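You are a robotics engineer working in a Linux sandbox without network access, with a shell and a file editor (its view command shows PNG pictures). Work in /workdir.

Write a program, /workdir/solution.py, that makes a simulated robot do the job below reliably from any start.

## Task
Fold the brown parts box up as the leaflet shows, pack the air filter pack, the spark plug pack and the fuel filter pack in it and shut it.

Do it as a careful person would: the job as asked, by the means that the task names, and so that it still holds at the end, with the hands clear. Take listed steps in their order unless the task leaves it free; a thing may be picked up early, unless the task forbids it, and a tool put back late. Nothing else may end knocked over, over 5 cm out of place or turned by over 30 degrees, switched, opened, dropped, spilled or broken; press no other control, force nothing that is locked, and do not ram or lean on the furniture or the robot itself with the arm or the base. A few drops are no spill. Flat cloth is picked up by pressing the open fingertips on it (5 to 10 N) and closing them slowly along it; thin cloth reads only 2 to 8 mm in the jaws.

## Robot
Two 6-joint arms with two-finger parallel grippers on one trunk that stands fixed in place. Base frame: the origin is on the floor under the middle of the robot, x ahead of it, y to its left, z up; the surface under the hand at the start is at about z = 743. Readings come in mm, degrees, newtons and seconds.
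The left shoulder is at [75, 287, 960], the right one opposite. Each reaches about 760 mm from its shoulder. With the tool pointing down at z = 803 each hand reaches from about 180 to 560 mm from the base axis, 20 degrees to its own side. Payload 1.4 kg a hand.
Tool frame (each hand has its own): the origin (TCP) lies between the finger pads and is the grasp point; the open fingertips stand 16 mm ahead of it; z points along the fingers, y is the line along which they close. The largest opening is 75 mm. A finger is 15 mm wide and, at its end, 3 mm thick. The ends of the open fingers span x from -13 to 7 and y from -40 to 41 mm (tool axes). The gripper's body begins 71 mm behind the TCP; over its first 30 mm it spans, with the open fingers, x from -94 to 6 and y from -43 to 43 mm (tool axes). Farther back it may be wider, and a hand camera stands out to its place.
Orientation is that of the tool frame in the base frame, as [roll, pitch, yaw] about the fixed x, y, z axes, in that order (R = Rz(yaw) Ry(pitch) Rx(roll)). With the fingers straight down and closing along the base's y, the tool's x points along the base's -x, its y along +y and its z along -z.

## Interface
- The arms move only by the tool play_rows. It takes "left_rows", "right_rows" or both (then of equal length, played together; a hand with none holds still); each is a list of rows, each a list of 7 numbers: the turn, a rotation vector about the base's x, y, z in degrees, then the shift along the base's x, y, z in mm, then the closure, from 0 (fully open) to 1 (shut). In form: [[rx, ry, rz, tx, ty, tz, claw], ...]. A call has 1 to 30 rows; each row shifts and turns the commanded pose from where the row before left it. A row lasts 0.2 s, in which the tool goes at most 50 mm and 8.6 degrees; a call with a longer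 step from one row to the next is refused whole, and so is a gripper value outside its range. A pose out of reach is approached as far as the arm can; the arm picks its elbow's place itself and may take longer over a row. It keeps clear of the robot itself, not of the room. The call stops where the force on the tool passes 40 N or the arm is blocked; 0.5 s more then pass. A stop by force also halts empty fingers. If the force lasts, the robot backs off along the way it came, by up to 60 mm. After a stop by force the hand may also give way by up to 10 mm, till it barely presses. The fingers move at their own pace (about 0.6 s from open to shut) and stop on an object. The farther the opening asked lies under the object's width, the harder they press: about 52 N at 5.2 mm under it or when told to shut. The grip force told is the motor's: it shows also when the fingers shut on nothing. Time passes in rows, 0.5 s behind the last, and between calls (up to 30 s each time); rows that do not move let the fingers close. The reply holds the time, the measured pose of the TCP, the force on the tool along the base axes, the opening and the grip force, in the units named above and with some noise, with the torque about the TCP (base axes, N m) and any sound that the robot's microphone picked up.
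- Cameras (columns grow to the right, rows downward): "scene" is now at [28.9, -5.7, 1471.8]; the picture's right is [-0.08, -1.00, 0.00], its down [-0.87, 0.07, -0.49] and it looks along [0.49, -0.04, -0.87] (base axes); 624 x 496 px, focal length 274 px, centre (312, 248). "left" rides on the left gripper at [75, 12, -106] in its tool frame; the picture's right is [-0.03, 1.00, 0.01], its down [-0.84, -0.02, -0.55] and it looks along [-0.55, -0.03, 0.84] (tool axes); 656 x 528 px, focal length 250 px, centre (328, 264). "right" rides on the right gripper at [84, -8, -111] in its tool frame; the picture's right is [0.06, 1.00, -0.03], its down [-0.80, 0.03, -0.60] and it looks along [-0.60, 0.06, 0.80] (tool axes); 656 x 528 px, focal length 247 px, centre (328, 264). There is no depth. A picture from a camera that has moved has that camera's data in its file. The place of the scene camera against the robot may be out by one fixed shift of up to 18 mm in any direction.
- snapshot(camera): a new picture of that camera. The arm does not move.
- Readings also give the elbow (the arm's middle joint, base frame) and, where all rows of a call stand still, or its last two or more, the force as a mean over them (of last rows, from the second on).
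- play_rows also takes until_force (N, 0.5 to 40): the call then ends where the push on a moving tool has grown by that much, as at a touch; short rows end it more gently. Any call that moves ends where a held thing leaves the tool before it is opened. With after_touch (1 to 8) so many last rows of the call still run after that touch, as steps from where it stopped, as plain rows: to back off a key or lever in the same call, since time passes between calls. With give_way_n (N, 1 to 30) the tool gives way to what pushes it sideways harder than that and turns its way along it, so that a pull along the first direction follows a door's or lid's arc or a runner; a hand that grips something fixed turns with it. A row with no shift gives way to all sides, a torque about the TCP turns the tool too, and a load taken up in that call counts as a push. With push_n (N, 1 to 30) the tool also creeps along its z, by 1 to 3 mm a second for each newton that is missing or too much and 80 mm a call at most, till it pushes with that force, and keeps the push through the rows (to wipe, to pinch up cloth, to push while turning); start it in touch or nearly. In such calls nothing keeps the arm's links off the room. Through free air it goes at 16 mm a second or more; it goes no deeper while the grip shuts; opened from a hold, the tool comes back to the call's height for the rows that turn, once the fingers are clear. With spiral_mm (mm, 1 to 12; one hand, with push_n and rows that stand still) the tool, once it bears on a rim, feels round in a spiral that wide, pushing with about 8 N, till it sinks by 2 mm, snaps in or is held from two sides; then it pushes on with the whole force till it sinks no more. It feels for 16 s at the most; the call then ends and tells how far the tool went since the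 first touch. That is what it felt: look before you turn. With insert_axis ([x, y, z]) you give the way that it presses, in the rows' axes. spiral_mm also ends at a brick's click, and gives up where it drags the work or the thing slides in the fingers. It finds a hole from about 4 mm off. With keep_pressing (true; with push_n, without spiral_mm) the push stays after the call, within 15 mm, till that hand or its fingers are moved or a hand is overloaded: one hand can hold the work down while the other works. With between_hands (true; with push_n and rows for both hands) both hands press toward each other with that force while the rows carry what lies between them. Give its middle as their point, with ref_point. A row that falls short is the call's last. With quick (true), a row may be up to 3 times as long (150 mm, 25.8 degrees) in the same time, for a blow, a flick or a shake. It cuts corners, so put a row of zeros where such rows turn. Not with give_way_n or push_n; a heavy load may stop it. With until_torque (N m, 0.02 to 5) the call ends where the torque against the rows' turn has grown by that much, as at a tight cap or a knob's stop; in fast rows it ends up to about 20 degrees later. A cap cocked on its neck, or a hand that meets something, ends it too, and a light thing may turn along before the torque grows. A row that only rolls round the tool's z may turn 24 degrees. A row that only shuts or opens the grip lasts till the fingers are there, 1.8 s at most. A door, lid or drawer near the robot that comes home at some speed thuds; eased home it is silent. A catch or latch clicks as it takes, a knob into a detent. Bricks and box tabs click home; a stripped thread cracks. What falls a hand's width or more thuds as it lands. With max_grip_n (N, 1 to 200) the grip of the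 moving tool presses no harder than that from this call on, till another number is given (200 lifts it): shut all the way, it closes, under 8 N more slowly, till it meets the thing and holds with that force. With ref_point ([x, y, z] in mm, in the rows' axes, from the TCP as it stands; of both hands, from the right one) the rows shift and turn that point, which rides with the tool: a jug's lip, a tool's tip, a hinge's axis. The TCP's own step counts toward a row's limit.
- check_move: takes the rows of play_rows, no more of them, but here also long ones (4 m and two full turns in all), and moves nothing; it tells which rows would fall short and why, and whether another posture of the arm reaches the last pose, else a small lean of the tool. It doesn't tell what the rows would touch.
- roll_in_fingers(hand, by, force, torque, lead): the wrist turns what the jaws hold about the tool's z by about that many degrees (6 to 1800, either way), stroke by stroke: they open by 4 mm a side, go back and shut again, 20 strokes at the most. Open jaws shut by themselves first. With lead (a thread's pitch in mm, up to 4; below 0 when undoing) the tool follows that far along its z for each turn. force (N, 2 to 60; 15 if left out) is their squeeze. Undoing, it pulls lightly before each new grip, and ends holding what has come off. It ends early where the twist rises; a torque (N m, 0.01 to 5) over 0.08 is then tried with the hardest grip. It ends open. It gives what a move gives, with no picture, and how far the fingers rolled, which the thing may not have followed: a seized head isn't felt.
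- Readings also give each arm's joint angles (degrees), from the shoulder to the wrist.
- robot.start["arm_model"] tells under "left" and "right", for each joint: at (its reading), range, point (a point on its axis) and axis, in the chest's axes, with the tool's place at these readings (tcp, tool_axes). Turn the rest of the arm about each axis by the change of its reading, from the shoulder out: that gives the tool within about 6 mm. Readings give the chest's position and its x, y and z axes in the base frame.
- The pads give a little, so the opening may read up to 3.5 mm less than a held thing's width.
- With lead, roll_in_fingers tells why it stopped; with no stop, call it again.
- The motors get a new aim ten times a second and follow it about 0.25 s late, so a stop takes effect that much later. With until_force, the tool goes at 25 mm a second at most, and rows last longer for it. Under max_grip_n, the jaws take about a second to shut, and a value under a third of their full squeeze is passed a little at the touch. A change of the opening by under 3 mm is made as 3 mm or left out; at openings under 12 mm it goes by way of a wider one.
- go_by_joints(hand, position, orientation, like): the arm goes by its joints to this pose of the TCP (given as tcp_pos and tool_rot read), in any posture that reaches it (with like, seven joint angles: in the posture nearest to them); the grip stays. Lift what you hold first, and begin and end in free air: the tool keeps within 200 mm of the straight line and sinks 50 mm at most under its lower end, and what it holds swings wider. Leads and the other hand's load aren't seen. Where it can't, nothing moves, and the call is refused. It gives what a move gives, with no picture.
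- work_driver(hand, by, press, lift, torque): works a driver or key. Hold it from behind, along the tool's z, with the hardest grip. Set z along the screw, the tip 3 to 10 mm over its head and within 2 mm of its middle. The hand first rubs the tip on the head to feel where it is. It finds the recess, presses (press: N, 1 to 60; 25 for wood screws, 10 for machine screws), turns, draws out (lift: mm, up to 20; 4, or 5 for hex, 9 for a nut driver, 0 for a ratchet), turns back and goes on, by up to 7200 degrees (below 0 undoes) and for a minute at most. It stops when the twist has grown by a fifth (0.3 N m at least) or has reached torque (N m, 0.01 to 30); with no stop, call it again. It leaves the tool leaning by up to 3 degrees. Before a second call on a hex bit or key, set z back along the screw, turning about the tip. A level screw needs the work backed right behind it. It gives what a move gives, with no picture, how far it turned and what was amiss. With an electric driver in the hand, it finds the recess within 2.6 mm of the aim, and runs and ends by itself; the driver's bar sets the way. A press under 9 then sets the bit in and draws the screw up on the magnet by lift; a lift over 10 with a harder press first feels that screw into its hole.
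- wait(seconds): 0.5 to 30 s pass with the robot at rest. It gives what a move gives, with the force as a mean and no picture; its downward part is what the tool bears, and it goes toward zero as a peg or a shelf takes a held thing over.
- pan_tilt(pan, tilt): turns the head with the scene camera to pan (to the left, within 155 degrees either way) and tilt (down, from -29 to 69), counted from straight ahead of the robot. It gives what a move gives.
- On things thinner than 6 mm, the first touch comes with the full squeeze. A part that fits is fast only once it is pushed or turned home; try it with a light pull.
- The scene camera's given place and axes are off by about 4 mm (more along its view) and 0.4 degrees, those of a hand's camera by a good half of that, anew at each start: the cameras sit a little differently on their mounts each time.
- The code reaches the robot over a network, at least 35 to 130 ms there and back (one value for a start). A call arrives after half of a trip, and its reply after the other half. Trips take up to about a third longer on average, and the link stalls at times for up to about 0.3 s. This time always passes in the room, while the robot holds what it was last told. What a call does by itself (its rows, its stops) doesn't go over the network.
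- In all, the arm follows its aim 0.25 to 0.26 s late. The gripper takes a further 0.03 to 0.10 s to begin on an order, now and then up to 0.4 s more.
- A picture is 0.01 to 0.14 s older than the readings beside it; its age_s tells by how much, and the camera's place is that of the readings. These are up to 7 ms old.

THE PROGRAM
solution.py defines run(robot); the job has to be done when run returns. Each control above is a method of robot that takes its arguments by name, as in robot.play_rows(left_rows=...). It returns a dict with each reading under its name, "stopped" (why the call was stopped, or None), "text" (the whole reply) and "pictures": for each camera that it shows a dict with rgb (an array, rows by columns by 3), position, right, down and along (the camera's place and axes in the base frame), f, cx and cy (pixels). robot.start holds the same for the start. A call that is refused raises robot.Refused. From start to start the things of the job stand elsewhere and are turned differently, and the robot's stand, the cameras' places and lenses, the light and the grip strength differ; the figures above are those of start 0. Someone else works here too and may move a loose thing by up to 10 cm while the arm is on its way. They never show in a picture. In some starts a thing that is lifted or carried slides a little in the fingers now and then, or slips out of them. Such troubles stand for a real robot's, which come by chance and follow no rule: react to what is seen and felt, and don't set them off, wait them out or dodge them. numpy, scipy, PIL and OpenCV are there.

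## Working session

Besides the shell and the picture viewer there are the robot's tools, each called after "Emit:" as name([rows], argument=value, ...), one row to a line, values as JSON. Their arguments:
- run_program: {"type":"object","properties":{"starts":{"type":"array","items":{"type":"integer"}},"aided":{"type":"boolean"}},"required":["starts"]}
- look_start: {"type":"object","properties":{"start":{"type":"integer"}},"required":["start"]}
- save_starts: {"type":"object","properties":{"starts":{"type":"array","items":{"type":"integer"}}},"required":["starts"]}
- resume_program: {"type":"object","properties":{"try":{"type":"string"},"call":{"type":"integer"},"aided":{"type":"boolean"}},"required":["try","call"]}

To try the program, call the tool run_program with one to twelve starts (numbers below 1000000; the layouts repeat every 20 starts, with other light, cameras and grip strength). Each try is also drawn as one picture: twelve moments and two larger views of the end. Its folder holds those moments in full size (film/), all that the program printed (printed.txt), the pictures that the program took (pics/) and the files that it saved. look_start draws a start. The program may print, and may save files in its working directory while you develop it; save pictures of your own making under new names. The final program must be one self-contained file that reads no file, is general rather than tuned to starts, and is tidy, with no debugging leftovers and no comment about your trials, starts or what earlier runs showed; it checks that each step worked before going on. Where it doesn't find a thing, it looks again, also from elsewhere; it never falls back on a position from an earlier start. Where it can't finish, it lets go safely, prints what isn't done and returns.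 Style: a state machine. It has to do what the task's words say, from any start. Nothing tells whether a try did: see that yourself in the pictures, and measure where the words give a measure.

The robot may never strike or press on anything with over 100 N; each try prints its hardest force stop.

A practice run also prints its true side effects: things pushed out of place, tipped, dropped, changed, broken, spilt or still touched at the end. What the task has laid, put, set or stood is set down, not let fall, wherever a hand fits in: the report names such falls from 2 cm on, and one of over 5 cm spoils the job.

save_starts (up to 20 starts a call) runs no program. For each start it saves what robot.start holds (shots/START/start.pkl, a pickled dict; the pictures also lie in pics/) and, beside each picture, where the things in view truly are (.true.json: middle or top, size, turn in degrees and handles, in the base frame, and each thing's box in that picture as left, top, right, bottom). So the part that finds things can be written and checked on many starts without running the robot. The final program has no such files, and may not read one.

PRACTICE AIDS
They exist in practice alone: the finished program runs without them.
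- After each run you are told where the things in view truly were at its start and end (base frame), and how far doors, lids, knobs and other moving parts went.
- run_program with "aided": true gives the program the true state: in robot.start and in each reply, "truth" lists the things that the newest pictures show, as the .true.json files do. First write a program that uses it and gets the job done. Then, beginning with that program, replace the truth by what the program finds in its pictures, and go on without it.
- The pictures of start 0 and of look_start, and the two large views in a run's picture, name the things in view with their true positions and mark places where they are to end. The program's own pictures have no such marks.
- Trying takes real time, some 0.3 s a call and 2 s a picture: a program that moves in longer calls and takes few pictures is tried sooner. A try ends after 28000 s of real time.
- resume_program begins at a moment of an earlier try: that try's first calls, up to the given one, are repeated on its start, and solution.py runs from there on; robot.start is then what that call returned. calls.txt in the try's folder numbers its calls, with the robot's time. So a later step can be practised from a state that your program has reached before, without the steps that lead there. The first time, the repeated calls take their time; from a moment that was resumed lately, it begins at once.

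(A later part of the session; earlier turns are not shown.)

View /workdir/tmp/a.png

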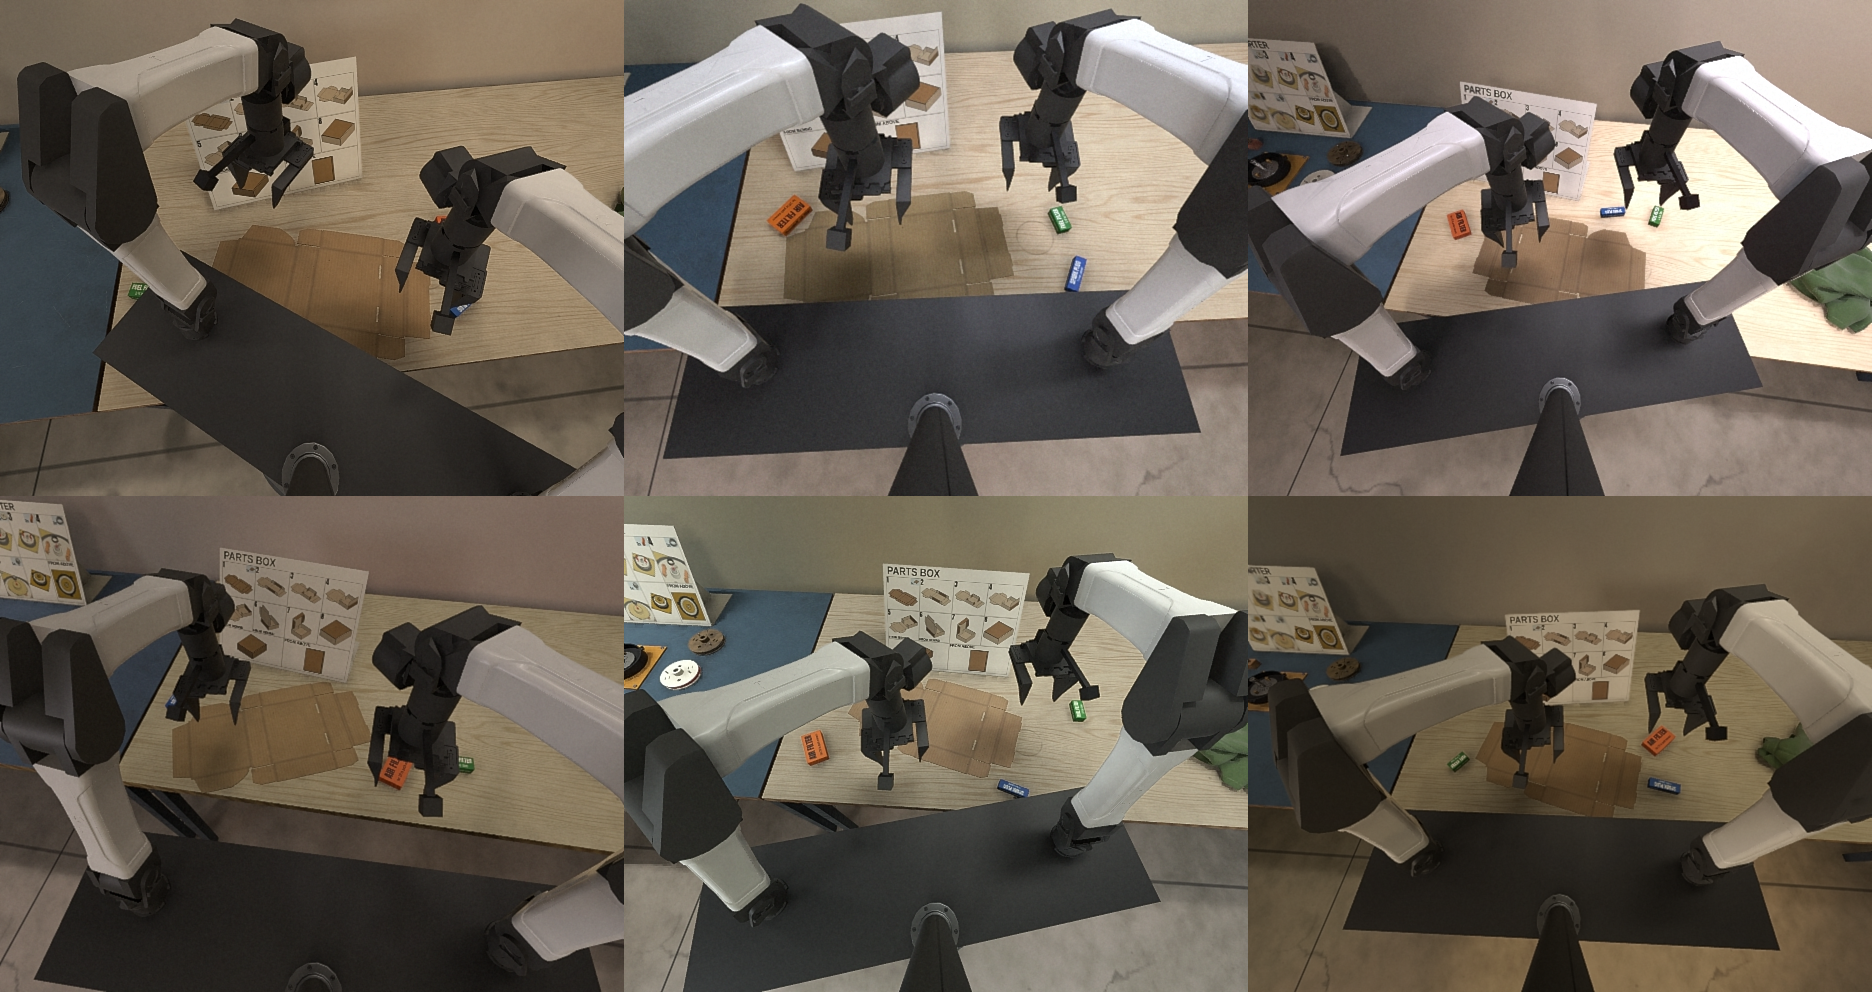

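View /workdir/tmp/b.png

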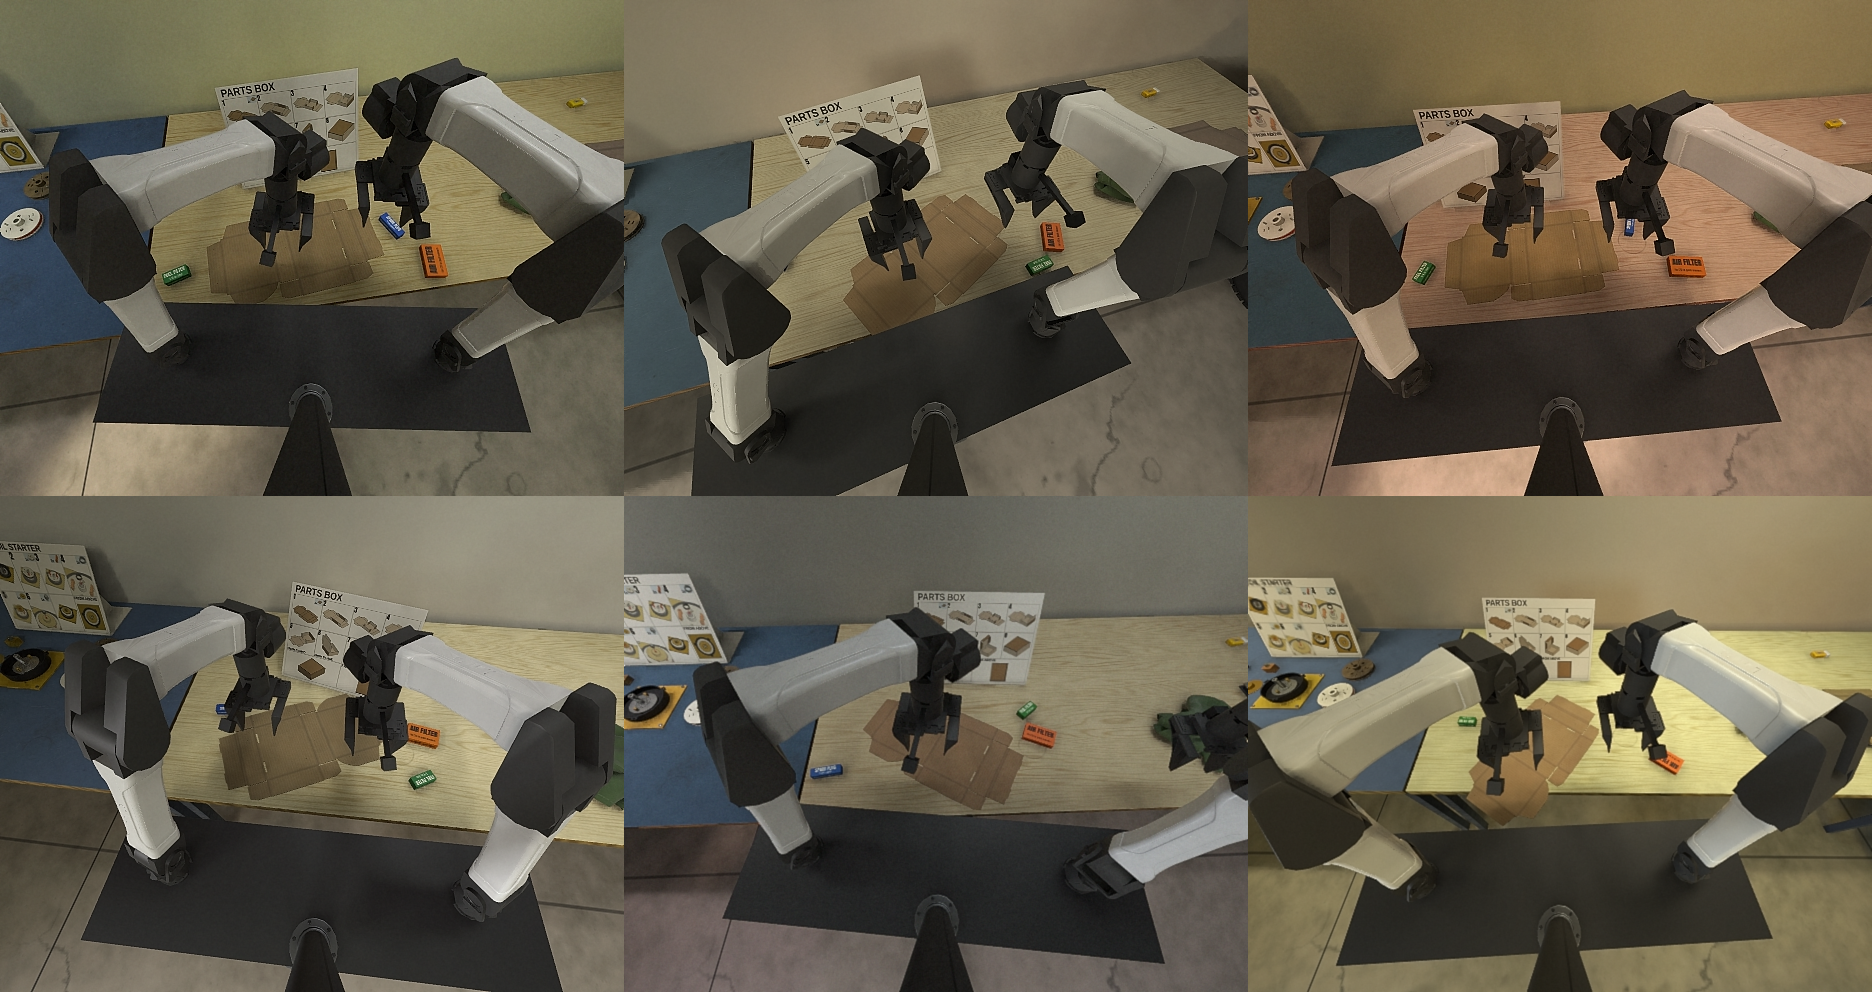

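```bash
cd /workdir; cat > tmp/u.py <<'EOF'
import numpy as np, json, pickle
def ray(c,u,v):
    d=np.array(c['along'])+np.array(c['right'])*(u-c['cx'])/c['f']+np.array(c['down'])*(v-c['cy'])/c['f']
    return np.array(c['position'],float),d
def onz(c,u,v,z):
    p,d=ray(c,u,v); return p+d*(z-p[2])/d[2]
def truth(s):
    T={}
    for c in ['scene','left','right']:
        for t in json.load(open(f'/workdir/shots/{s}/pics/000_{c}.true.json'))['things']:
            T[t['name']]=t
    return T
def start(s): return pickle.load(open(f'/workdir/shots/{s}/start.pkl','rb'))
EOF
python3 -c "
import sys; sys.path.insert(0,'tmp')
from u import *
d=start(1); c=d['pictures']['scene']
print(d['text'])
for p in [(448,159),(300,159),(75,440),(579,460),(86,296),(540,313)]: print(p,onz(c,*p,733), onz(c,*p,919))
T=truth(1)
b=T['brown parts box']; 
import numpy as np
for s in [1,7,14,3]:
  T=truth(s); b=T['brown parts box']
  ax=np.array(T['brown parts box lid']['centre'])-np.array(T['brown parts box inner wall']['centre']); ax=ax/np.linalg.norm(ax)
  ex=np.array([ax[1],-ax[0],0]); R=np.array([ex,ax,[0,0,1]])
  print(s)
  for n,t in T.items():
    if 'pivot' in t: print('  %-18s'%n[16:], 'c',(R@(np.array(t['centre'])-b['centre'])).round(0),'p',(R@(np.array(t['pivot'])-b['centre'])).round(0), 'h',[(R@(np.array(h)-b['centre'])).round(0) for h in t.get('handles',[])])
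"
```

```text
t: 0.0
left_tcp_pos: [269.7, 50.3, 944.0]
left_tool_rot: [-179.8, 0.4, 179.9]
left_contact_force: [-0.3, -0.7, 0.4]
left_wrist_torque: [-0.02, -0.02, -0.02]
left_grip_width: 75.1
left_grip_force: 0.0
left_joint angles: [44.7, 18.4, 0.0, 91.3, 69.9, 90.2, 44.5]
left_elbow: [133.2, 227.0, 1211.2]
right_tcp_pos: [338.7, -262.3, 944.1]
right_tool_rot: [179.7, 0.1, -180.0]
right_contact_force: [0.2, -0.3, 0.4]
right_wrist_torque: [0.01, 0.01, 0.01]
right_grip_width: 75.1
right_grip_force: 0.1
right_joint angles: [6.5, 11.9, 0.0, 99.6, 68.3, 89.7, 6.6]
right_elbow: [134.0, -292.0, 1218.1]
chest position: [-0.1, -0.1, 960.0]
chest axes: [[1.0, -0.0002, 0.0], [0.0002, 1.0, 0.0], [0.0, 0.0, 1.0]]
head pan, tilt: [2.1, 66.2]
(448, 159) [ 639.49281441 -369.45945183  733.        ] [ 482.33086457 -274.95807491  919.        ]
(300, 159) [623.69599072  59.50157833 733.        ] [470.5474396   45.01954914 919.        ]
(75, 440) [-94.06239794 473.02288694 733.        ] [-64.85463122 353.4801237  919.        ]
(579, 460) [ -91.07875301 -525.00171922  733.        ] [ -62.62902202 -390.98270573  919.        ]
(86, 296) [198.59435035 547.19292042 733.        ] [153.44867467 408.80624756 919.        ]
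(540, 313) [ 197.4243984 -522.1361856  733.       ] [ 152.57596498 -388.84520005  919.        ]
1
  inner wall         c [  -0. -167.    0.] p [   0. -141.    0.] h [array([   0., -185.,    0.])]
  wall top           c [  -1. -138.    0.] p [  -1. -134.    0.] h []
  lid                c [ -0. 212.   0.] p [ -0. 135.   0.] h []
  front wall         c [   0. -108.    0.] p [ -0. -81.   0.] h []
  back wall          c [ -0. 109.   0.] p [-1. 82.  0.] h []
  left lid wing      c [-113.  215.    0.] p [-92. 212.   0.] h [array([-130.,  228.,    0.])]
  left back ear      c [-123.  108.    0.] p [-124.   78.    0.] h [array([-113.,  130.,    0.])]
  right front ear    c [ 123. -107.    0.] p [124. -77.   0.] h [array([ 119., -129.,    0.])]
  lid flap           c [ -1. 310.   0.] p [ -0. 288.   0.] h [array([ -0., 325.,   0.])]
  left front ear     c [-123. -107.    0.] p [-124.  -78.    0.] h [array([-112., -130.,    0.])]
  right lid wing     c [112. 215.   0.] p [ 92. 212.   0.] h [array([128., 228.,   0.])]
7
  inner wall         c [   0. -168.    0.] p [  -0. -142.    0.] h [array([  -0., -186.,    0.])]
  wall top           c [   0. -139.    0.] p [   1. -135.    0.] h []
  front wall         c [  -0. -108.    0.] p [  0. -82.   0.] h []
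  right front ear    c [ 124. -108.    0.] p [124. -79.   0.] h [array([ 118., -131.,    0.])]
  back wall          c [  1. 107.   0.] p [ 1. 81.  0.] h []
  left front ear     c [-123. -108.    0.] p [-124.  -78.    0.] h [array([-113., -130.,    0.])]
  left back ear      c [-123.  108.    0.] p [-123.   78.    0.] h [array([-111.,  130.,    0.])]
  left side          c [-123.   -1.    0.] p [-96.  -0.   0.] h []
  lid                c [  0. 211.   0.] p [  0. 135.   0.] h []
  left lid wing      c [-112.  214.    0.] p [-91. 211.   0.] h [array([-129.,  227.,    0.])]
  right side         c [123.  -0.   0.] p [96. -1.  0.] h []
14
  left back ear      c [-123.  108.    0.] p [-124.   79.    0.] h [array([-112.,  130.,    0.])]
  back wall          c [  0. 108.   0.] p [ 1. 82.  0.] h []
  left side          c [-123.    1.    0.] p [-96.   0.   0.] h []
  left lid wing      c [-112.  215.    0.] p [-91. 211.   0.] h [array([-129.,  227.,    0.])]
  lid                c [ -0. 211.   0.] p [  0. 135.   0.] h []
  left front ear     c [-123. -107.    0.] p [-124.  -78.    0.] h [array([-112., -130.,    0.])]
  right back ear     c [123. 108.   0.] p [124.  78.   0.] h [array([119., 131.,   0.])]
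  wall top           c [   0. -138.    0.] p [   1. -134.    0.] h []
  inner wall         c [  -0. -167.    0.] p [   0. -141.    0.] h [array([  -0., -185.,    0.])]
  front wall         c [  -0. -108.    0.] p [  0. -81.   0.] h []
  right side         c [123.   0.   0.] p [97.  1.  0.] h []
3
  back wall          c [ -0. 109.   0.] p [-1. 82.  0.] h []
  left front ear     c [-123. -107.    0.] p [-123.  -78.    0.] h [array([-113., -129.,    0.])]
  left back ear      c [-124.  108.    0.] p [-124.   78.    0.] h [array([-113.,  131.,    0.])]
  lid                c [ -0. 212.   0.] p [ -0. 135.   0.] h []
  inner wall         c [  -0. -167.    0.] p [   0. -141.    0.] h [array([   0., -185.,    0.])]
  wall top           c [   0. -138.    0.] p [   0. -134.    0.] h []
  front wall         c [  -1. -108.    0.] p [ -0. -81.   0.] h []
  right back ear     c [123. 108.   0.] p [123.  79.   0.] h [array([119., 131.,   0.])]
  left lid wing      c [-113.  215.    0.] p [-92. 212.   0.] h [array([-130.,  228.,    0.])]
  left side          c [-123.    0.    0.] p [-97.   0.   0.] h []
  right lid wing     c [112. 215.   0.] p [ 92. 212.   0.] h [array([129., 228.,   0.])]
```

```bash
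cd /workdir; cat > solution.py <<'EOF'
import numpy as np
from scipy.spatial.transform import Rotation as Rot
DOWN=np.diag([-1.,1,-1])
def rx(a): return Rot.from_euler('x',a,degrees=True).as_matrix()
def ry(a): return Rot.from_euler('y',a,degrees=True).as_matrix()
def rz(a): return Rot.from_euler('z',a,degrees=True).as_matrix()
class B:
    def __init__(s,robot):
        s.r=robot; s.last=robot.start
    def pose(s,h):
        return np.array(s.last[h+'_tcp_pos'],float), Rot.from_euler('xyz',s.last[h+'_tool_rot'],degrees=True).as_matrix()
    def go(s,h,p,R,claw=0):
        p0,R0=s.pose(h)
        d=np.array(p)-p0; w=Rot.from_matrix(R@R0.T).as_rotvec(degrees=True)
        n=int(max(np.linalg.norm(d)/35,np.linalg.norm(w)/7))+1
        rows=[list(w/n)+list(d/n)+[claw]]*n
        s.last=s.r.play_rows(**{h+'_rows':rows})
        p1,R1=s.pose(h)
        print(h,'goal',np.round(p,1),'err',(p1-p).round(1),Rot.from_matrix(R1@R.T).as_rotvec(degrees=True).round(1),s.last['stopped'],list(s.last.get('pictures',{})),s.last['t'],s.last[h+'_contact_force'])
def run(robot):
    b=B(robot)
    print([a for a in dir(robot) if not a.startswith('_')])
    b.go('left',[250,420,960],DOWN)
    print(b.last['text'])
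    b.go('left',[250,420,960],DOWN)
    b.go('left',[250,420,960],DOWN)
    b.go('right',[250,-420,960],DOWN)
    print(robot.snapshot(camera='scene')['text'])
    for y in (-90,-230):
        b.go('right',[500,y,900],ry(-10)@DOWN)
        b.go('right',[600,y,850],ry(-10)@DOWN)
        robot.snapshot(camera='right')
        b.go('right',[600,y,800],ry(-25)@DOWN)
        robot.snapshot(camera='right')
    b.go('right',[400,-200,900],DOWN)
    b.go('right',[300,-200,850],ry(30)@DOWN)
    robot.snapshot(camera='right')
    b.go('right',[330,-260,800],ry(20)@DOWN)
    robot.snapshot(camera='right')
    b.go('right',[250,-420,960],DOWN)
    b.go('left',[300,120,850],ry(30)@DOWN)
    robot.snapshot(camera='left')
    r=robot.check_move(left_rows=[[0,0,0,400,0,0,0]])
    print(r)
    print(robot.wait(seconds=1)['text'])
EOF
```

```text
(no output)
```

Emit:
run_program(starts=[1], aided=true)

```text
start 1: the program ran to its end; ended at 28 s after 25 calls; force stops 0; side effects: none; picture: runs/002_start1/film.png
truly, at the start (base frame, mm): brown parts box middle [324.0, -103.0, 734.0], turned 2.0 degrees; air filter pack middle [324.0, -352.0, 743.0], turned 176.0 degrees; brown parts box inside top [324.0, -101.0, 735.0], turned 2.0 degrees; spark plug pack middle [484.0, -377.0, 745.0], turned -32.0 degrees; fuel filter pack middle [420.0, 356.0, 744.0], turned -130.0 degrees; brown parts box inner wall middle [328.0, -270.0, 734.0], turned to -0.0 degrees (shut 90.0, open 0.0); brown parts box wall top middle [327.0, -241.0, 734.0], turned to -0.0 degrees (shut 90.0, open 0.0); brown parts box lid middle [318.0, 109.0, 734.0], turned to 0.0 degrees (shut 90.0, open 0.0); brown parts box front wall middle [327.0, -211.0, 734.0], turned to -0.0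 degrees (shut 90.0, open 0.0); brown parts box back wall middle [321.0, 6.0, 734.0], turned to -0.0 degrees (shut 90.0, open 0.0); brown parts box left lid wing middle [205.0, 109.0, 734.0], turned to 0.0 degrees (shut 90.0, open 0.0); brown parts box left back ear middle [198.0, 2.0, 734.0], turned to 0.0 degrees (shut 90.0, open 0.0); brown parts box right front ear middle [450.0, -207.0, 734.0], turned to -0.0 degrees (shut 90.0, open 0.0); brown parts box lid flap middle [315.0, 207.0, 734.0], turned to 0.0 degrees (shut 90.0, open 0.0); brown parts box left front ear middle [204.0, -213.0, 734.0], turned to -0.0 degrees (shut 90.0, open 0.0); brown parts box right lid wing middle [430.0, 115.0, 734.0], turned to 0.0 degrees (shut 90.0, open 0.0)
truly, at the end (base frame, mm): brown parts box middle [324.0, -103.0, 734.0], turned 2.0 degrees; air filter pack middle [324.0, -352.0, 743.0], turned 176.0 degrees; brown parts box inside top [324.0, -101.0, 735.0], turned 2.0 degrees; spark plug pack middle [484.0, -377.0, 745.0], turned -32.0 degrees; fuel filter pack middle [420.0, 356.0, 744.0], turned -130.0 degrees; brown parts box lid middle [318.0, 109.0, 734.0], turned to 0.0 degrees (shut 90.0, open 0.0); brown parts box lid flap middle [315.0, 207.0, 734.0], turned to 0.0 degrees (shut 90.0, open 0.0); brown parts box left lid wing middle [205.0, 109.0, 734.0], turned to 0.0 degrees (shut 90.0, open 0.0); brown parts box right lid wing middle [430.0, 115.0, 734.0], turned to 0.0 degrees (shut 90.0, open 0.0); brown parts box back wall middle [321.0, 6.0, 734.0], turned to -0.0 degrees (shut 90.0, open 0.0); brown parts box left back ear middle [198.0, 2.0, 734.0], turned to 0.0 degrees (shut 90.0, open 0.0); brown parts box right back ear middle [444.0, 8.0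, 734.0], turned to 0.0 degrees (shut 90.0, open 0.0); brown parts box inner wall middle [328.0, -270.0, 734.0], turned to -0.0 degrees (shut 90.0, open 0.0); brown parts box left side middle [201.0, -106.0, 734.0], turned to 0.0 degrees (shut 90.0, open 0.0); brown parts box wall top middle [327.0, -241.0, 734.0], turned to -0.0 degrees (shut 90.0, open 0.0); brown parts box right side middle [447.0, -99.0, 734.0], turned to 0.0 degrees (shut 90.0, open 0.0)
truly, parts that move: brown parts box inner wall turns from 90 (shut) to 0 (open) degrees: -0 at the start, -0 to -0 on the way, -0 at the end; brown parts box wall top turns from 90 (shut) to 0 (open) degrees: -0 at the start, -0 to -0 on the way, -0 at the end; brown parts box lid turns from 90 (shut) to 0 (open) degrees: 0 at the start, 0 to 0 on the way, 0 at the end; brown parts box front wall turns from 90 (shut) to 0 (open) degrees: -0 at the start, -0 to -0 on the way, -0 at the end; brown parts box back wall turns from 90 (shut) to 0 (open) degrees: -0 at the start, -0 to -0 on the way, -0 at the end; brown parts box left lid wing turns from 90 (shut) to 0 (open) degrees: 0 at the start, 0 to 0 on the way, 0 at the end; brown parts box left back ear turns from 90 (shut) to 0 (open) degrees: 0 at the start, 0 to 0 on the way, 0 at the end; brown parts box right front ear turns from 90 (shut) to 0 (open) degrees: -0 at the start, -0 to -0 on the way, -0 at the end
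hut_open': [90.0, 0.0]}, {'name': 'brown parts box right lid wing', 'centre': [430.0, 115.0, 734.0], 'handles': [[446.0, 128.0, 734.0]], 'moves': 'turns', 'axis': [0.03, -1.0, 0.0], 'pivot': [410.0, 111.0, 734.0], 'now': 0.0, 'shut_open': [90.0, 0.0]}, {'name': 'brown parts box back wall', 'centre': [321.0, 6.0, 734.0], 'moves': 'turns', 'axis': [1.0, 0.03, 0.0], 'pivot': [321.0, -21.0, 734.0], 'now': -0.0, 'shut_open': [90.0, 0.0]}, {'name': 'brown parts box left back ear', 'centre': [198.0, 2.0, 734.0], 'handles': [[208.0, 24.0, 734.0]], 'moves': 'turns', 'axis': [1.0, 0.03, 0.0], 'pivot': [198.0, -28.0, 734.0], 'now': 0.0, 'shut_open': [90.0, 0.0]}, {'name': 'brown parts box right back ear', 'centre': [444.0, 8.0, 734.0], 'handles': [[439.0, 31.0, 734.0]], 'moves': 'turns', 'axis': [1.0, 0.03, 0.0], 'pivot': [445.0, -21.0, 734.0], 'now': 0.0, 'shut_open': [90.0, 0.0]}, {'name': 'brown parts box inner wall', 'centre': [328.0, -270.0, 734.0], 'handles': [[329.0, -288.0, 734.0]], 'moves': 'turns', 'axis': [-1.0, -0.03, 0.0], 'pivot': [328.0, -244.0, 734.0], 'now': -0.0, 'shut_open': [90.0, 0.0]}, {'name': 'brown parts box left side', 'centre': [201.0, -106.0, 734.0], 'moves': 'turns', 'axis': [-0.03, 1.0, 0.0], 'pivot': [227.0, -105.0, 734.0], 'now': 0.0, 'shut_open': [90.0, 0.0]}, {'name': 'brown parts box wall top', 'centre': [327.0, -241.0, 734.0], 'moves': 'turns', 'axis': [-1.0, -0.03, 0.0], 'pivot': [327.0, -237.0, 734.0], 'now': -0.0, 'shut_open': [90.0, 0.0]}, {'name': 'brown parts box right side', 'centre': [447.0, -99.0, 734.0], 'moves': 'turns', 'axis': [0.03, -1.0, 0.0], 'pivot': [420.0, -100.0, 734.0], 'now': 0.0, 'shut_open': [90.0, 0.0]}], 'pictures': {}}
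t: 27.9
left_tcp_pos: [298.5, 121.5, 851.5]
left_tool_rot: [-179.8, -29.7, -179.9]
left_contact_force: [-1.4, 1.1, 1.6]
left_mean force: [-1.42, 0.91, 0.16]
left_wrist_torque: [0.02, -0.03, 0.01]
left_grip_width: 75.1
left_grip_force: 0.0
left_joint angles: [26.3, 44.8, 0.0, 84.1, 78.1, 77.0, 23.4]
left_elbow: [244.9, 209.0, 1146.9]
right_tcp_pos: [249.8, -417.6, 952.4]
right_tool_rot: [-179.3, -0.8, 180.0]
right_contact_force: [0.5, 0.7, -0.8]
right_mean force: [0.21, 0.26, -0.72]
right_wrist_torque: [0.0, -0.07, -0.01]
right_grip_width: 75.1
right_grip_force: 0.0
right_joint angles: [-26.1, -1.5, 0.0, 112.5, 69.4, 90.9, -26.1]
right_elbow: [72.0, -306.0, 1224.0]
chest position: [-0.1, -0.1, 960.0]
chest axes: [[1.0, 0.0, 0.0], [0.0, 1.0, 0.0], [0.0, 0.0, 1.0]]
head pan, tilt: [2.1, 66.2]
```

```bash
cd /workdir; cut -c1-400 runs/002_start1/printed.txt | head -60; ls runs/002_start1 runs/002_start1/pics; head -5 runs/002_start1/calls.txt | cut -c1-300
```

```text
['Refused', 'start']
left goal [250 420 960] err [-0.1 -0.7 -0.1] [0.7 0.  0.2] None [] 2.8 [-2.2, 0.1, -1.2]
t: 2.8
left_tcp_pos: [249.9, 419.3, 959.9]
left_tool_rot: [179.3, 0.0, -179.8]
left_contact_force: [-2.2, 0.1, -1.2]
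left_wrist_torque: [0.03, -0.01, 0.04]
left_grip_width: 75.1
left_grip_force: 0.0
left_joint angles: [-26.6, -2.2, 0.0, 111.3, 70.5, 90.6, -26.5]
left_elbow: [69.2, 305.1, 1224.0]
right_tcp_pos: [338.8, -262.4, 944.1]
right_tool_rot: [179.7, 0.1, 179.9]
right_contact_force: [0.4, -0.3, 0.1]
right_wrist_torque: [0.01, 0.02, 0.05]
right_grip_width: 75.1
right_grip_force: 0.0
right_joint angles: [6.5, 11.9, 0.0, 99.6, 68.3, 89.7, 6.6]
right_elbow: [134.0, -292.0, 1218.1]
left joints allow a turn about the tool's z of: [90.0, -160.0]
chest position: [-0.1, -0.1, 960.0]
chest axes: [[1.0, 0.0, 0.0], [0.0, 1.0, 0.0], [0.0, 0.0, 1.0]]
head pan, tilt: [2.1, 66.2]
left goal [250 420 960] err [ 0.6 -0.2 -0.4] [ 0.1 -0.1 -0.2] None [] 3.6 [-0.9, -0.4, -0.7]
left goal [250 420 960] err [0.4 0.2 0.2] [-0.5 -0.2 -0.1] None [] 4.4 [-1.0, 0.0, -0.2]
right goal [ 250 -420  960] err [ 1.  -0.5  0.3] [-0.3 -0.1 -0.1] None [] 6.3 [2.5, -0.5, 1.6]
taken
right goal [500 -90 900] err [ 0.2 -1.2 -0.3] [0.7 0.2 0.1] None [] 9.6 [-7.8, -2.8, -1.2]
right goal [600 -90 850] err [-80.8   3.   44.1] [ 0.8 -0.5  0.2] None [] 10.4 [-2.5, -0.1, -0.5]
right goal [600 -90 800] err [-0.6 -0.7  2.2] [-0.2  0.4 -0.1] None [] 12.0 [5.9, 1.9, 0.2]
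right goal [ 500 -230  900] err [  2.7  -0.9 -10.8] [-0.9  0.  -0.3] None [] 13.9 [1.3, 0.3, -0.6]
right goal [ 600 -230  850] err [-29.1   0.   20.1] [-0.1 -1.1  0.1] None [] 15.1 [-0.8, 0.2, 1.2]
right goal [ 600 -230  800] err [ -5.4   0.1 -14. ] [0.5 2.3 0. ] None [] 16.3 [5.8, -0.1, -0.8]
right goal [ 400 -200  900] err [ 4.3 -1.3  5.4] [-0.3 -1.5  0.2] None [] 18.4 [4.1, 0.6, 0.4]
right goal [ 300 -200  850] err [ 0.2 -1.   2. ] [ 0.1 -0.5 -0.2] None [] 20.0 [-3.1, -0.1, 0.9]
right goal [ 330 -260  800] err [0.3 1.8 3.7] [ 0.2  0.6 -0.2] None [] 21.5 [3.0, 1.1, -0.3]
right goal [ 250 -420  960] err [-0.3  2.6 -7.5] [-0.6  0.8  0.1] None [] 23.5 [-1.0, 0.5, -2.4]
left goal [300 120 850] err [-1.8  1.8  1.5] [-0.2 -0.2  0.3] None [] 26.1 [-3.4, 2.1, -0.2]
{'stopped': None, 'text': 'left hand would fall short: row 1 (row 1: joint 4 at its end (1 is at the shoulder); short by 352.0 mm and 0.0 degrees; no clear posture reaches the last pose from here)', 'left hand would fall short': 'row 1 (row 1: joint 4 at its end (1 is at the shoulder); short by 352.0 mm and 0.0 degrees; no clear posture reaches the last pose from here)', 'truth': [{'name': 'brown 
t: 27.9
left_tcp_pos: [298.5, 121.5, 851.5]
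left_tool_rot: [-179.8, -29.7, -179.9]
left_contact_force: [-1.4, 1.1, 1.6]
left_mean force: [-1.42, 0.91, 0.16]
left_wrist_torque: [0.02, -0.03, 0.01]
left_grip_width: 75.1
left_grip_force: 0.0
left_joint angles: [26.3, 44.8, 0.0, 84.1, 78.1, 77.0, 23.4]
left_elbow: [244.9, 209.0, 1146.9]
right_tcp_pos: [249.8, -417.6, 952.4]
right_tool_rot: [-179.3, -0.8, 180.0]
right_contact_force: [0.5, 0.7, -0.8]
right_mean force: [0.21, 0.26, -0.72]
right_wrist_torque: [0.0, -0.07, -0.01]
right_grip_width: 75.1
right_grip_force: 0.0
right_joint angles: [-26.1, -1.5, 0.0, 112.5, 69.4, 90.9, -26.1]
right_elbow: [72.0, -306.0, 1224.0]
chest position: [-0.1, -0.1, 960.0]
chest axes: [[1.0, 0.0, 0.0], [0.0, 1.0, 0.0], [0.0, 0.0, 1.0]]
runs/002_start1:
calls.txt
film
film.png
pics
printed.txt
solution.py

runs/002_start1/pics:
000_left.json
000_left.png
000_right.json
000_right.png
000_scene.json
000_scene.png
006_scene.json
006_scene.png
009_right.json
009_right.png
012_right.json
012_right.png
015_right.json
015_right.png
017_right.json
017_right.png
021_right.json
021_right.png
023_right.json
023_right.png
027_left.json
027_left.png
1 2.8 s play_rows
2 3.6 s play_rows
3 4.4 s play_rows
4 6.3 s play_rows
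5 6.4 s snapshot
```

View /workdir/runs/002_start1/film.png

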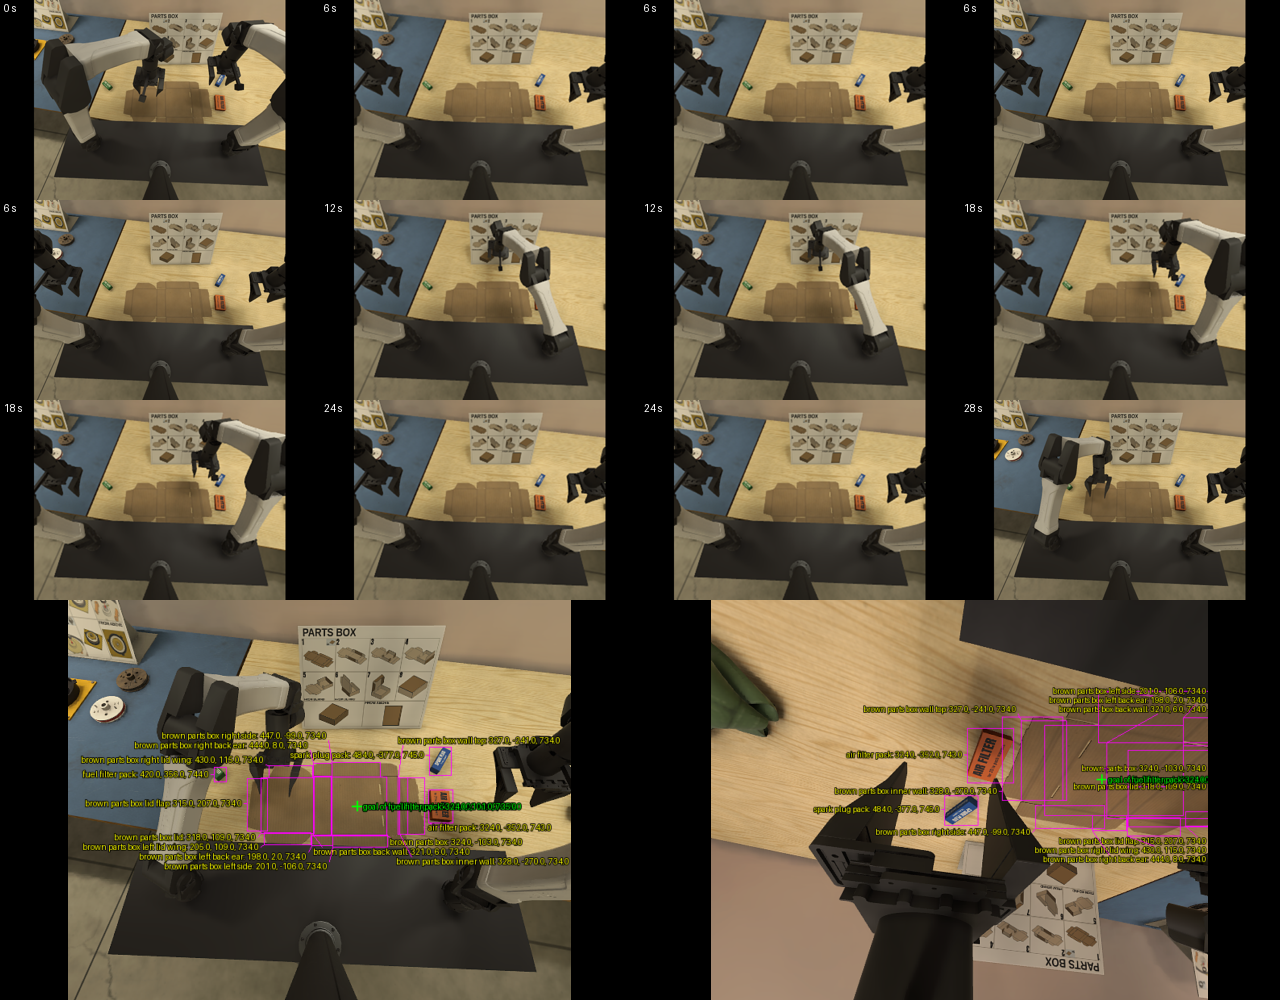

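```bash
cd /workdir; python3 -c "
from PIL import Image
ims=[Image.open(f'runs/002_start1/pics/{n}_right.png').rotate(180) for n in ('009','012','015','017')]
W=Image.new('RGB',(656*2,528*2))
for i,m in enumerate(ims): W.paste(m,((i%2)*656,(i//2)*528))
W.save('tmp/a.png')
ims=[Image.open(f'runs/002_start1/pics/{n}.png').rotate(180 if 'scene' not in n else 0) for n in ('021_right','023_right','027_left','006_scene')]
W=Image.new('RGB',(656*2,528*2))
for i,m in enumerate(ims): W.paste(m,((i%2)*656,(i//2)*528))
W.save('tmp/b.png')
"
```

```text
(no output)
```

View /workdir/tmp/a.png

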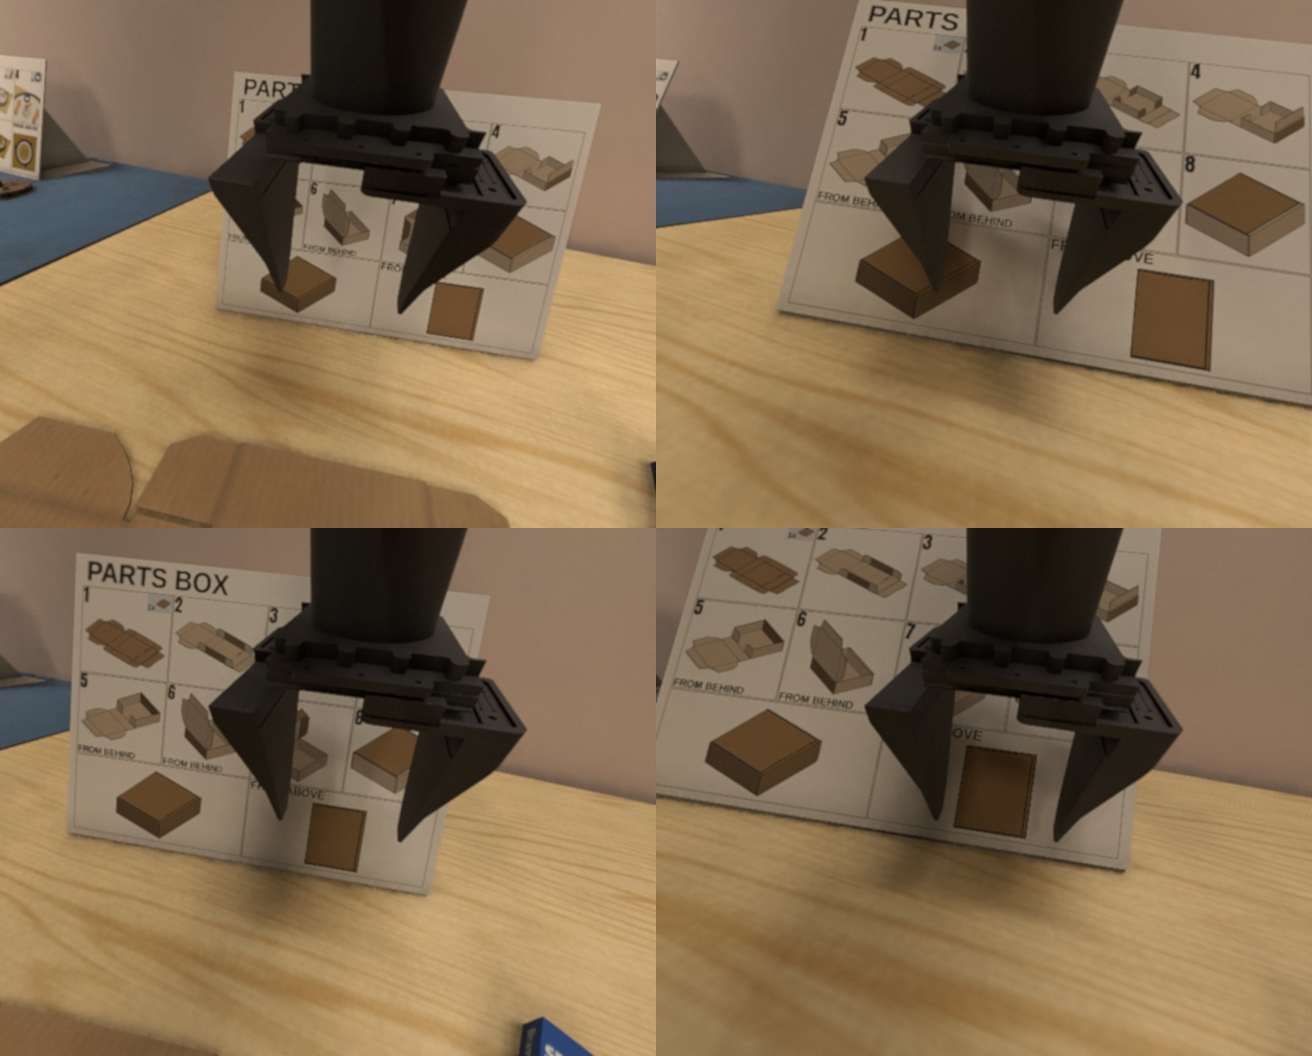

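View /workdir/tmp/b.png

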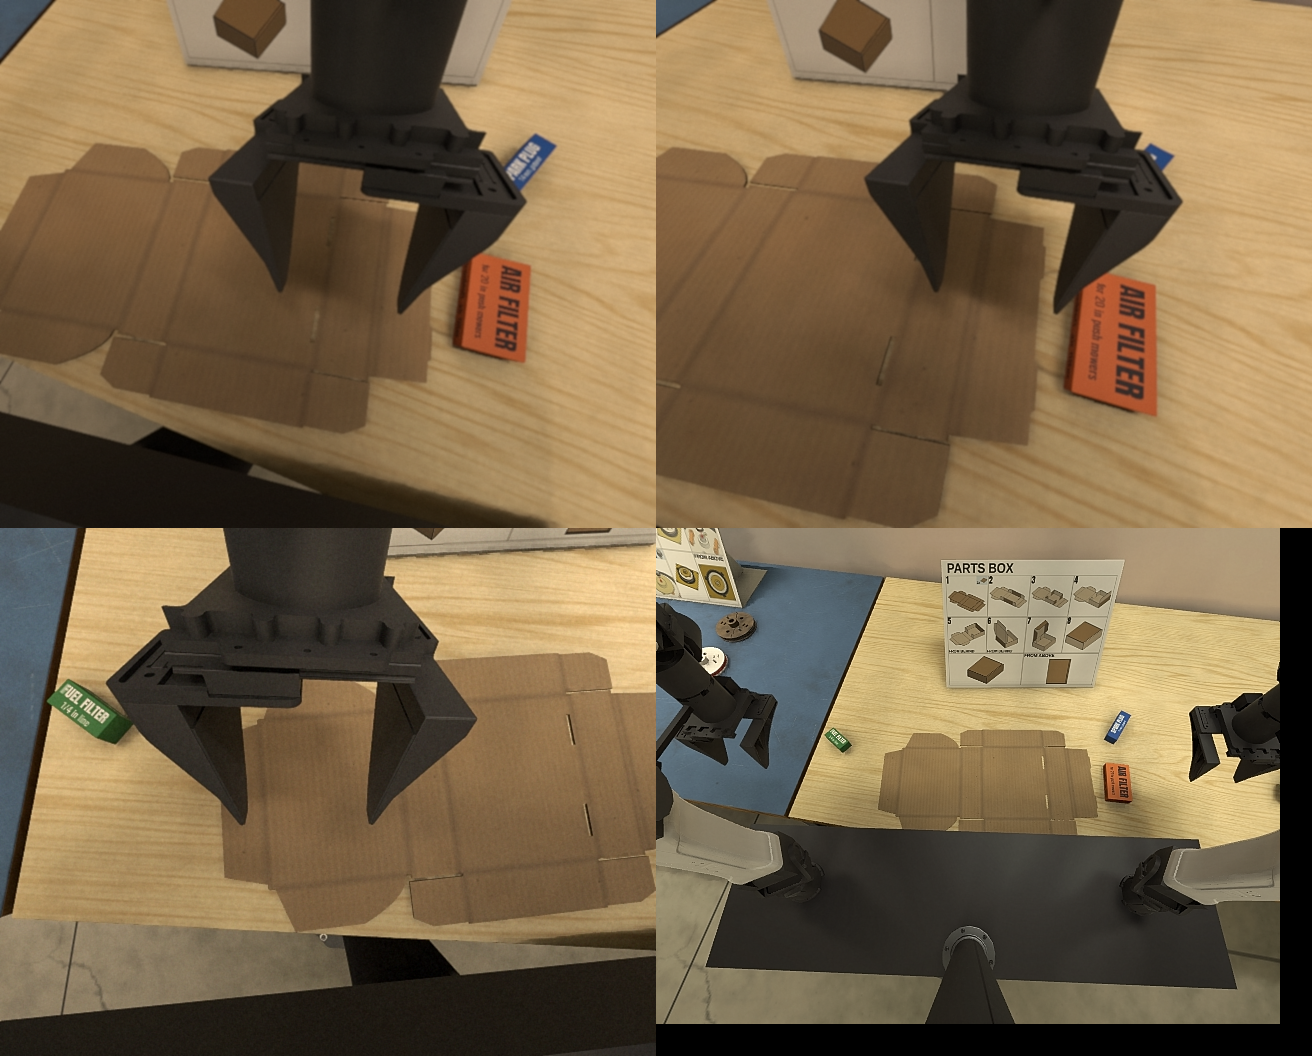

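```bash
cd /workdir; python3 -c "
from PIL import Image
g=lambda n: Image.open(f'runs/002_start1/pics/{n}.png')
a=g('017_right').rotate(180).crop((10,0,330,200)).resize((960,600),Image.LANCZOS)
b=g('012_right').rotate(180).crop((430,50,656,270)).resize((616,600),Image.LANCZOS)
c=g('006_scene').crop((280,30,470,165)).resize((950,675),Image.LANCZOS)
d=g('009_right').rotate(180).crop((290,170,460,290)).resize((626,442),Image.LANCZOS)
W=Image.new('RGB',(1576,1275)); W.paste(a,(0,0)); W.paste(b,(960,0)); W.paste(c,(0,600)); W.paste(d,(950,600)); W.save('tmp/a.png')
"
```

```text
(no output)
```

View /workdir/tmp/a.png

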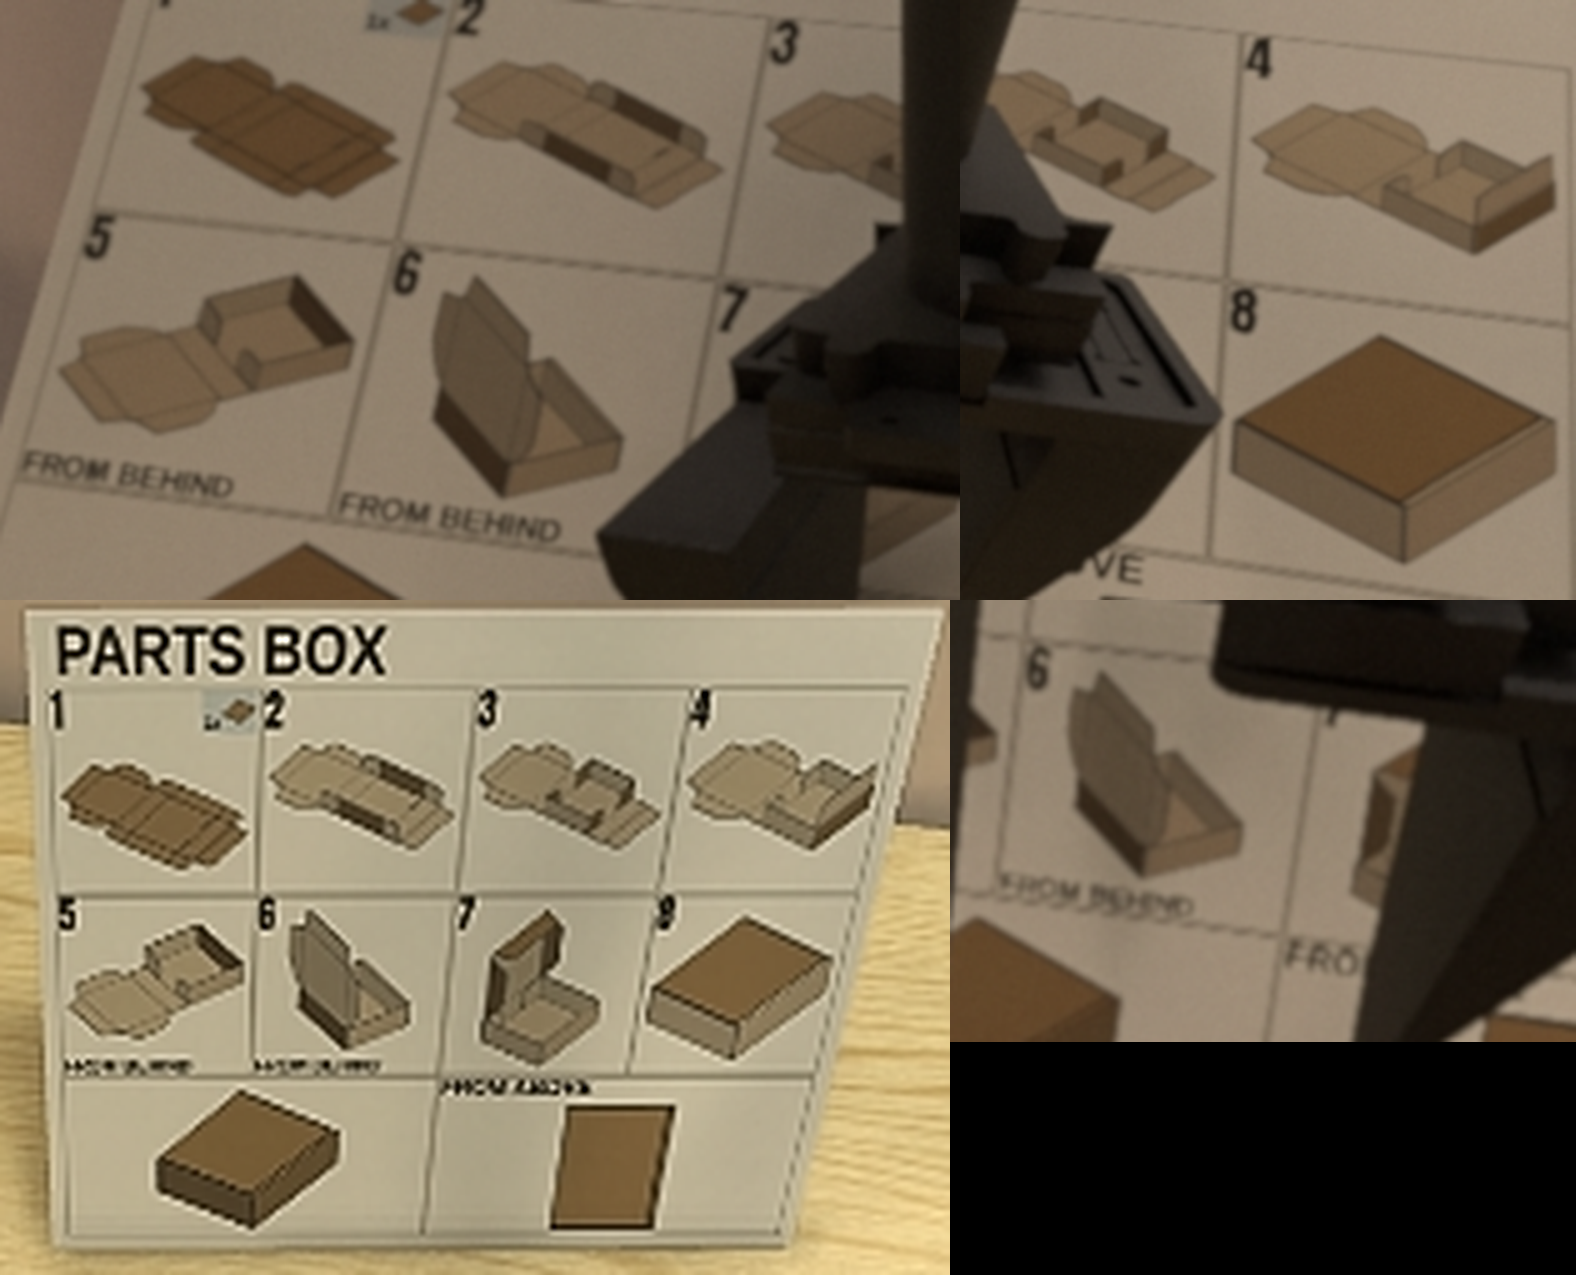

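```bash
cd /workdir; pip list 2>/dev/null | head -40; which gcc g++ cc; cat >> tmp/u.py <<'EOF'
import cv2
from scipy.spatial.transform import Rotation as Rot
def pic(path):
    c=json.load(open(path+'.json')); c['rgb']=cv2.imread(path+'.png')[:,:,::-1].copy(); return c
def camR(c): 
    return np.array([c['right'],c['down'],c['along']]).T
def proj(c,P):
    q=(np.asarray(P,float)-c['position'])@camR(c)
    return q[...,:2]/q[...,2:]*c['f']+[c['cx'],c['cy']]
EOF
python3 -c "
import sys; sys.path.insert(0,'tmp')
from u import *
c=pic('runs/002_start1/pics/027_left')
cv2.imwrite('tmp/a.png',cv2.resize(c['rgb'][::-1,::-1,::-1][100:420,200:656],None,fx=3,fy=3,interpolation=cv2.INTER_CUBIC))
"
```

```text
which: no gcc in (/usr/local/sbin:/usr/local/bin:/usr/sbin:/usr/bin:/sbin:/bin)
which: no g++ in (/usr/local/sbin:/usr/local/bin:/usr/sbin:/usr/bin:/sbin:/bin)
which: no cc in (/usr/local/sbin:/usr/local/bin:/usr/sbin:/usr/bin:/sbin:/bin)
```

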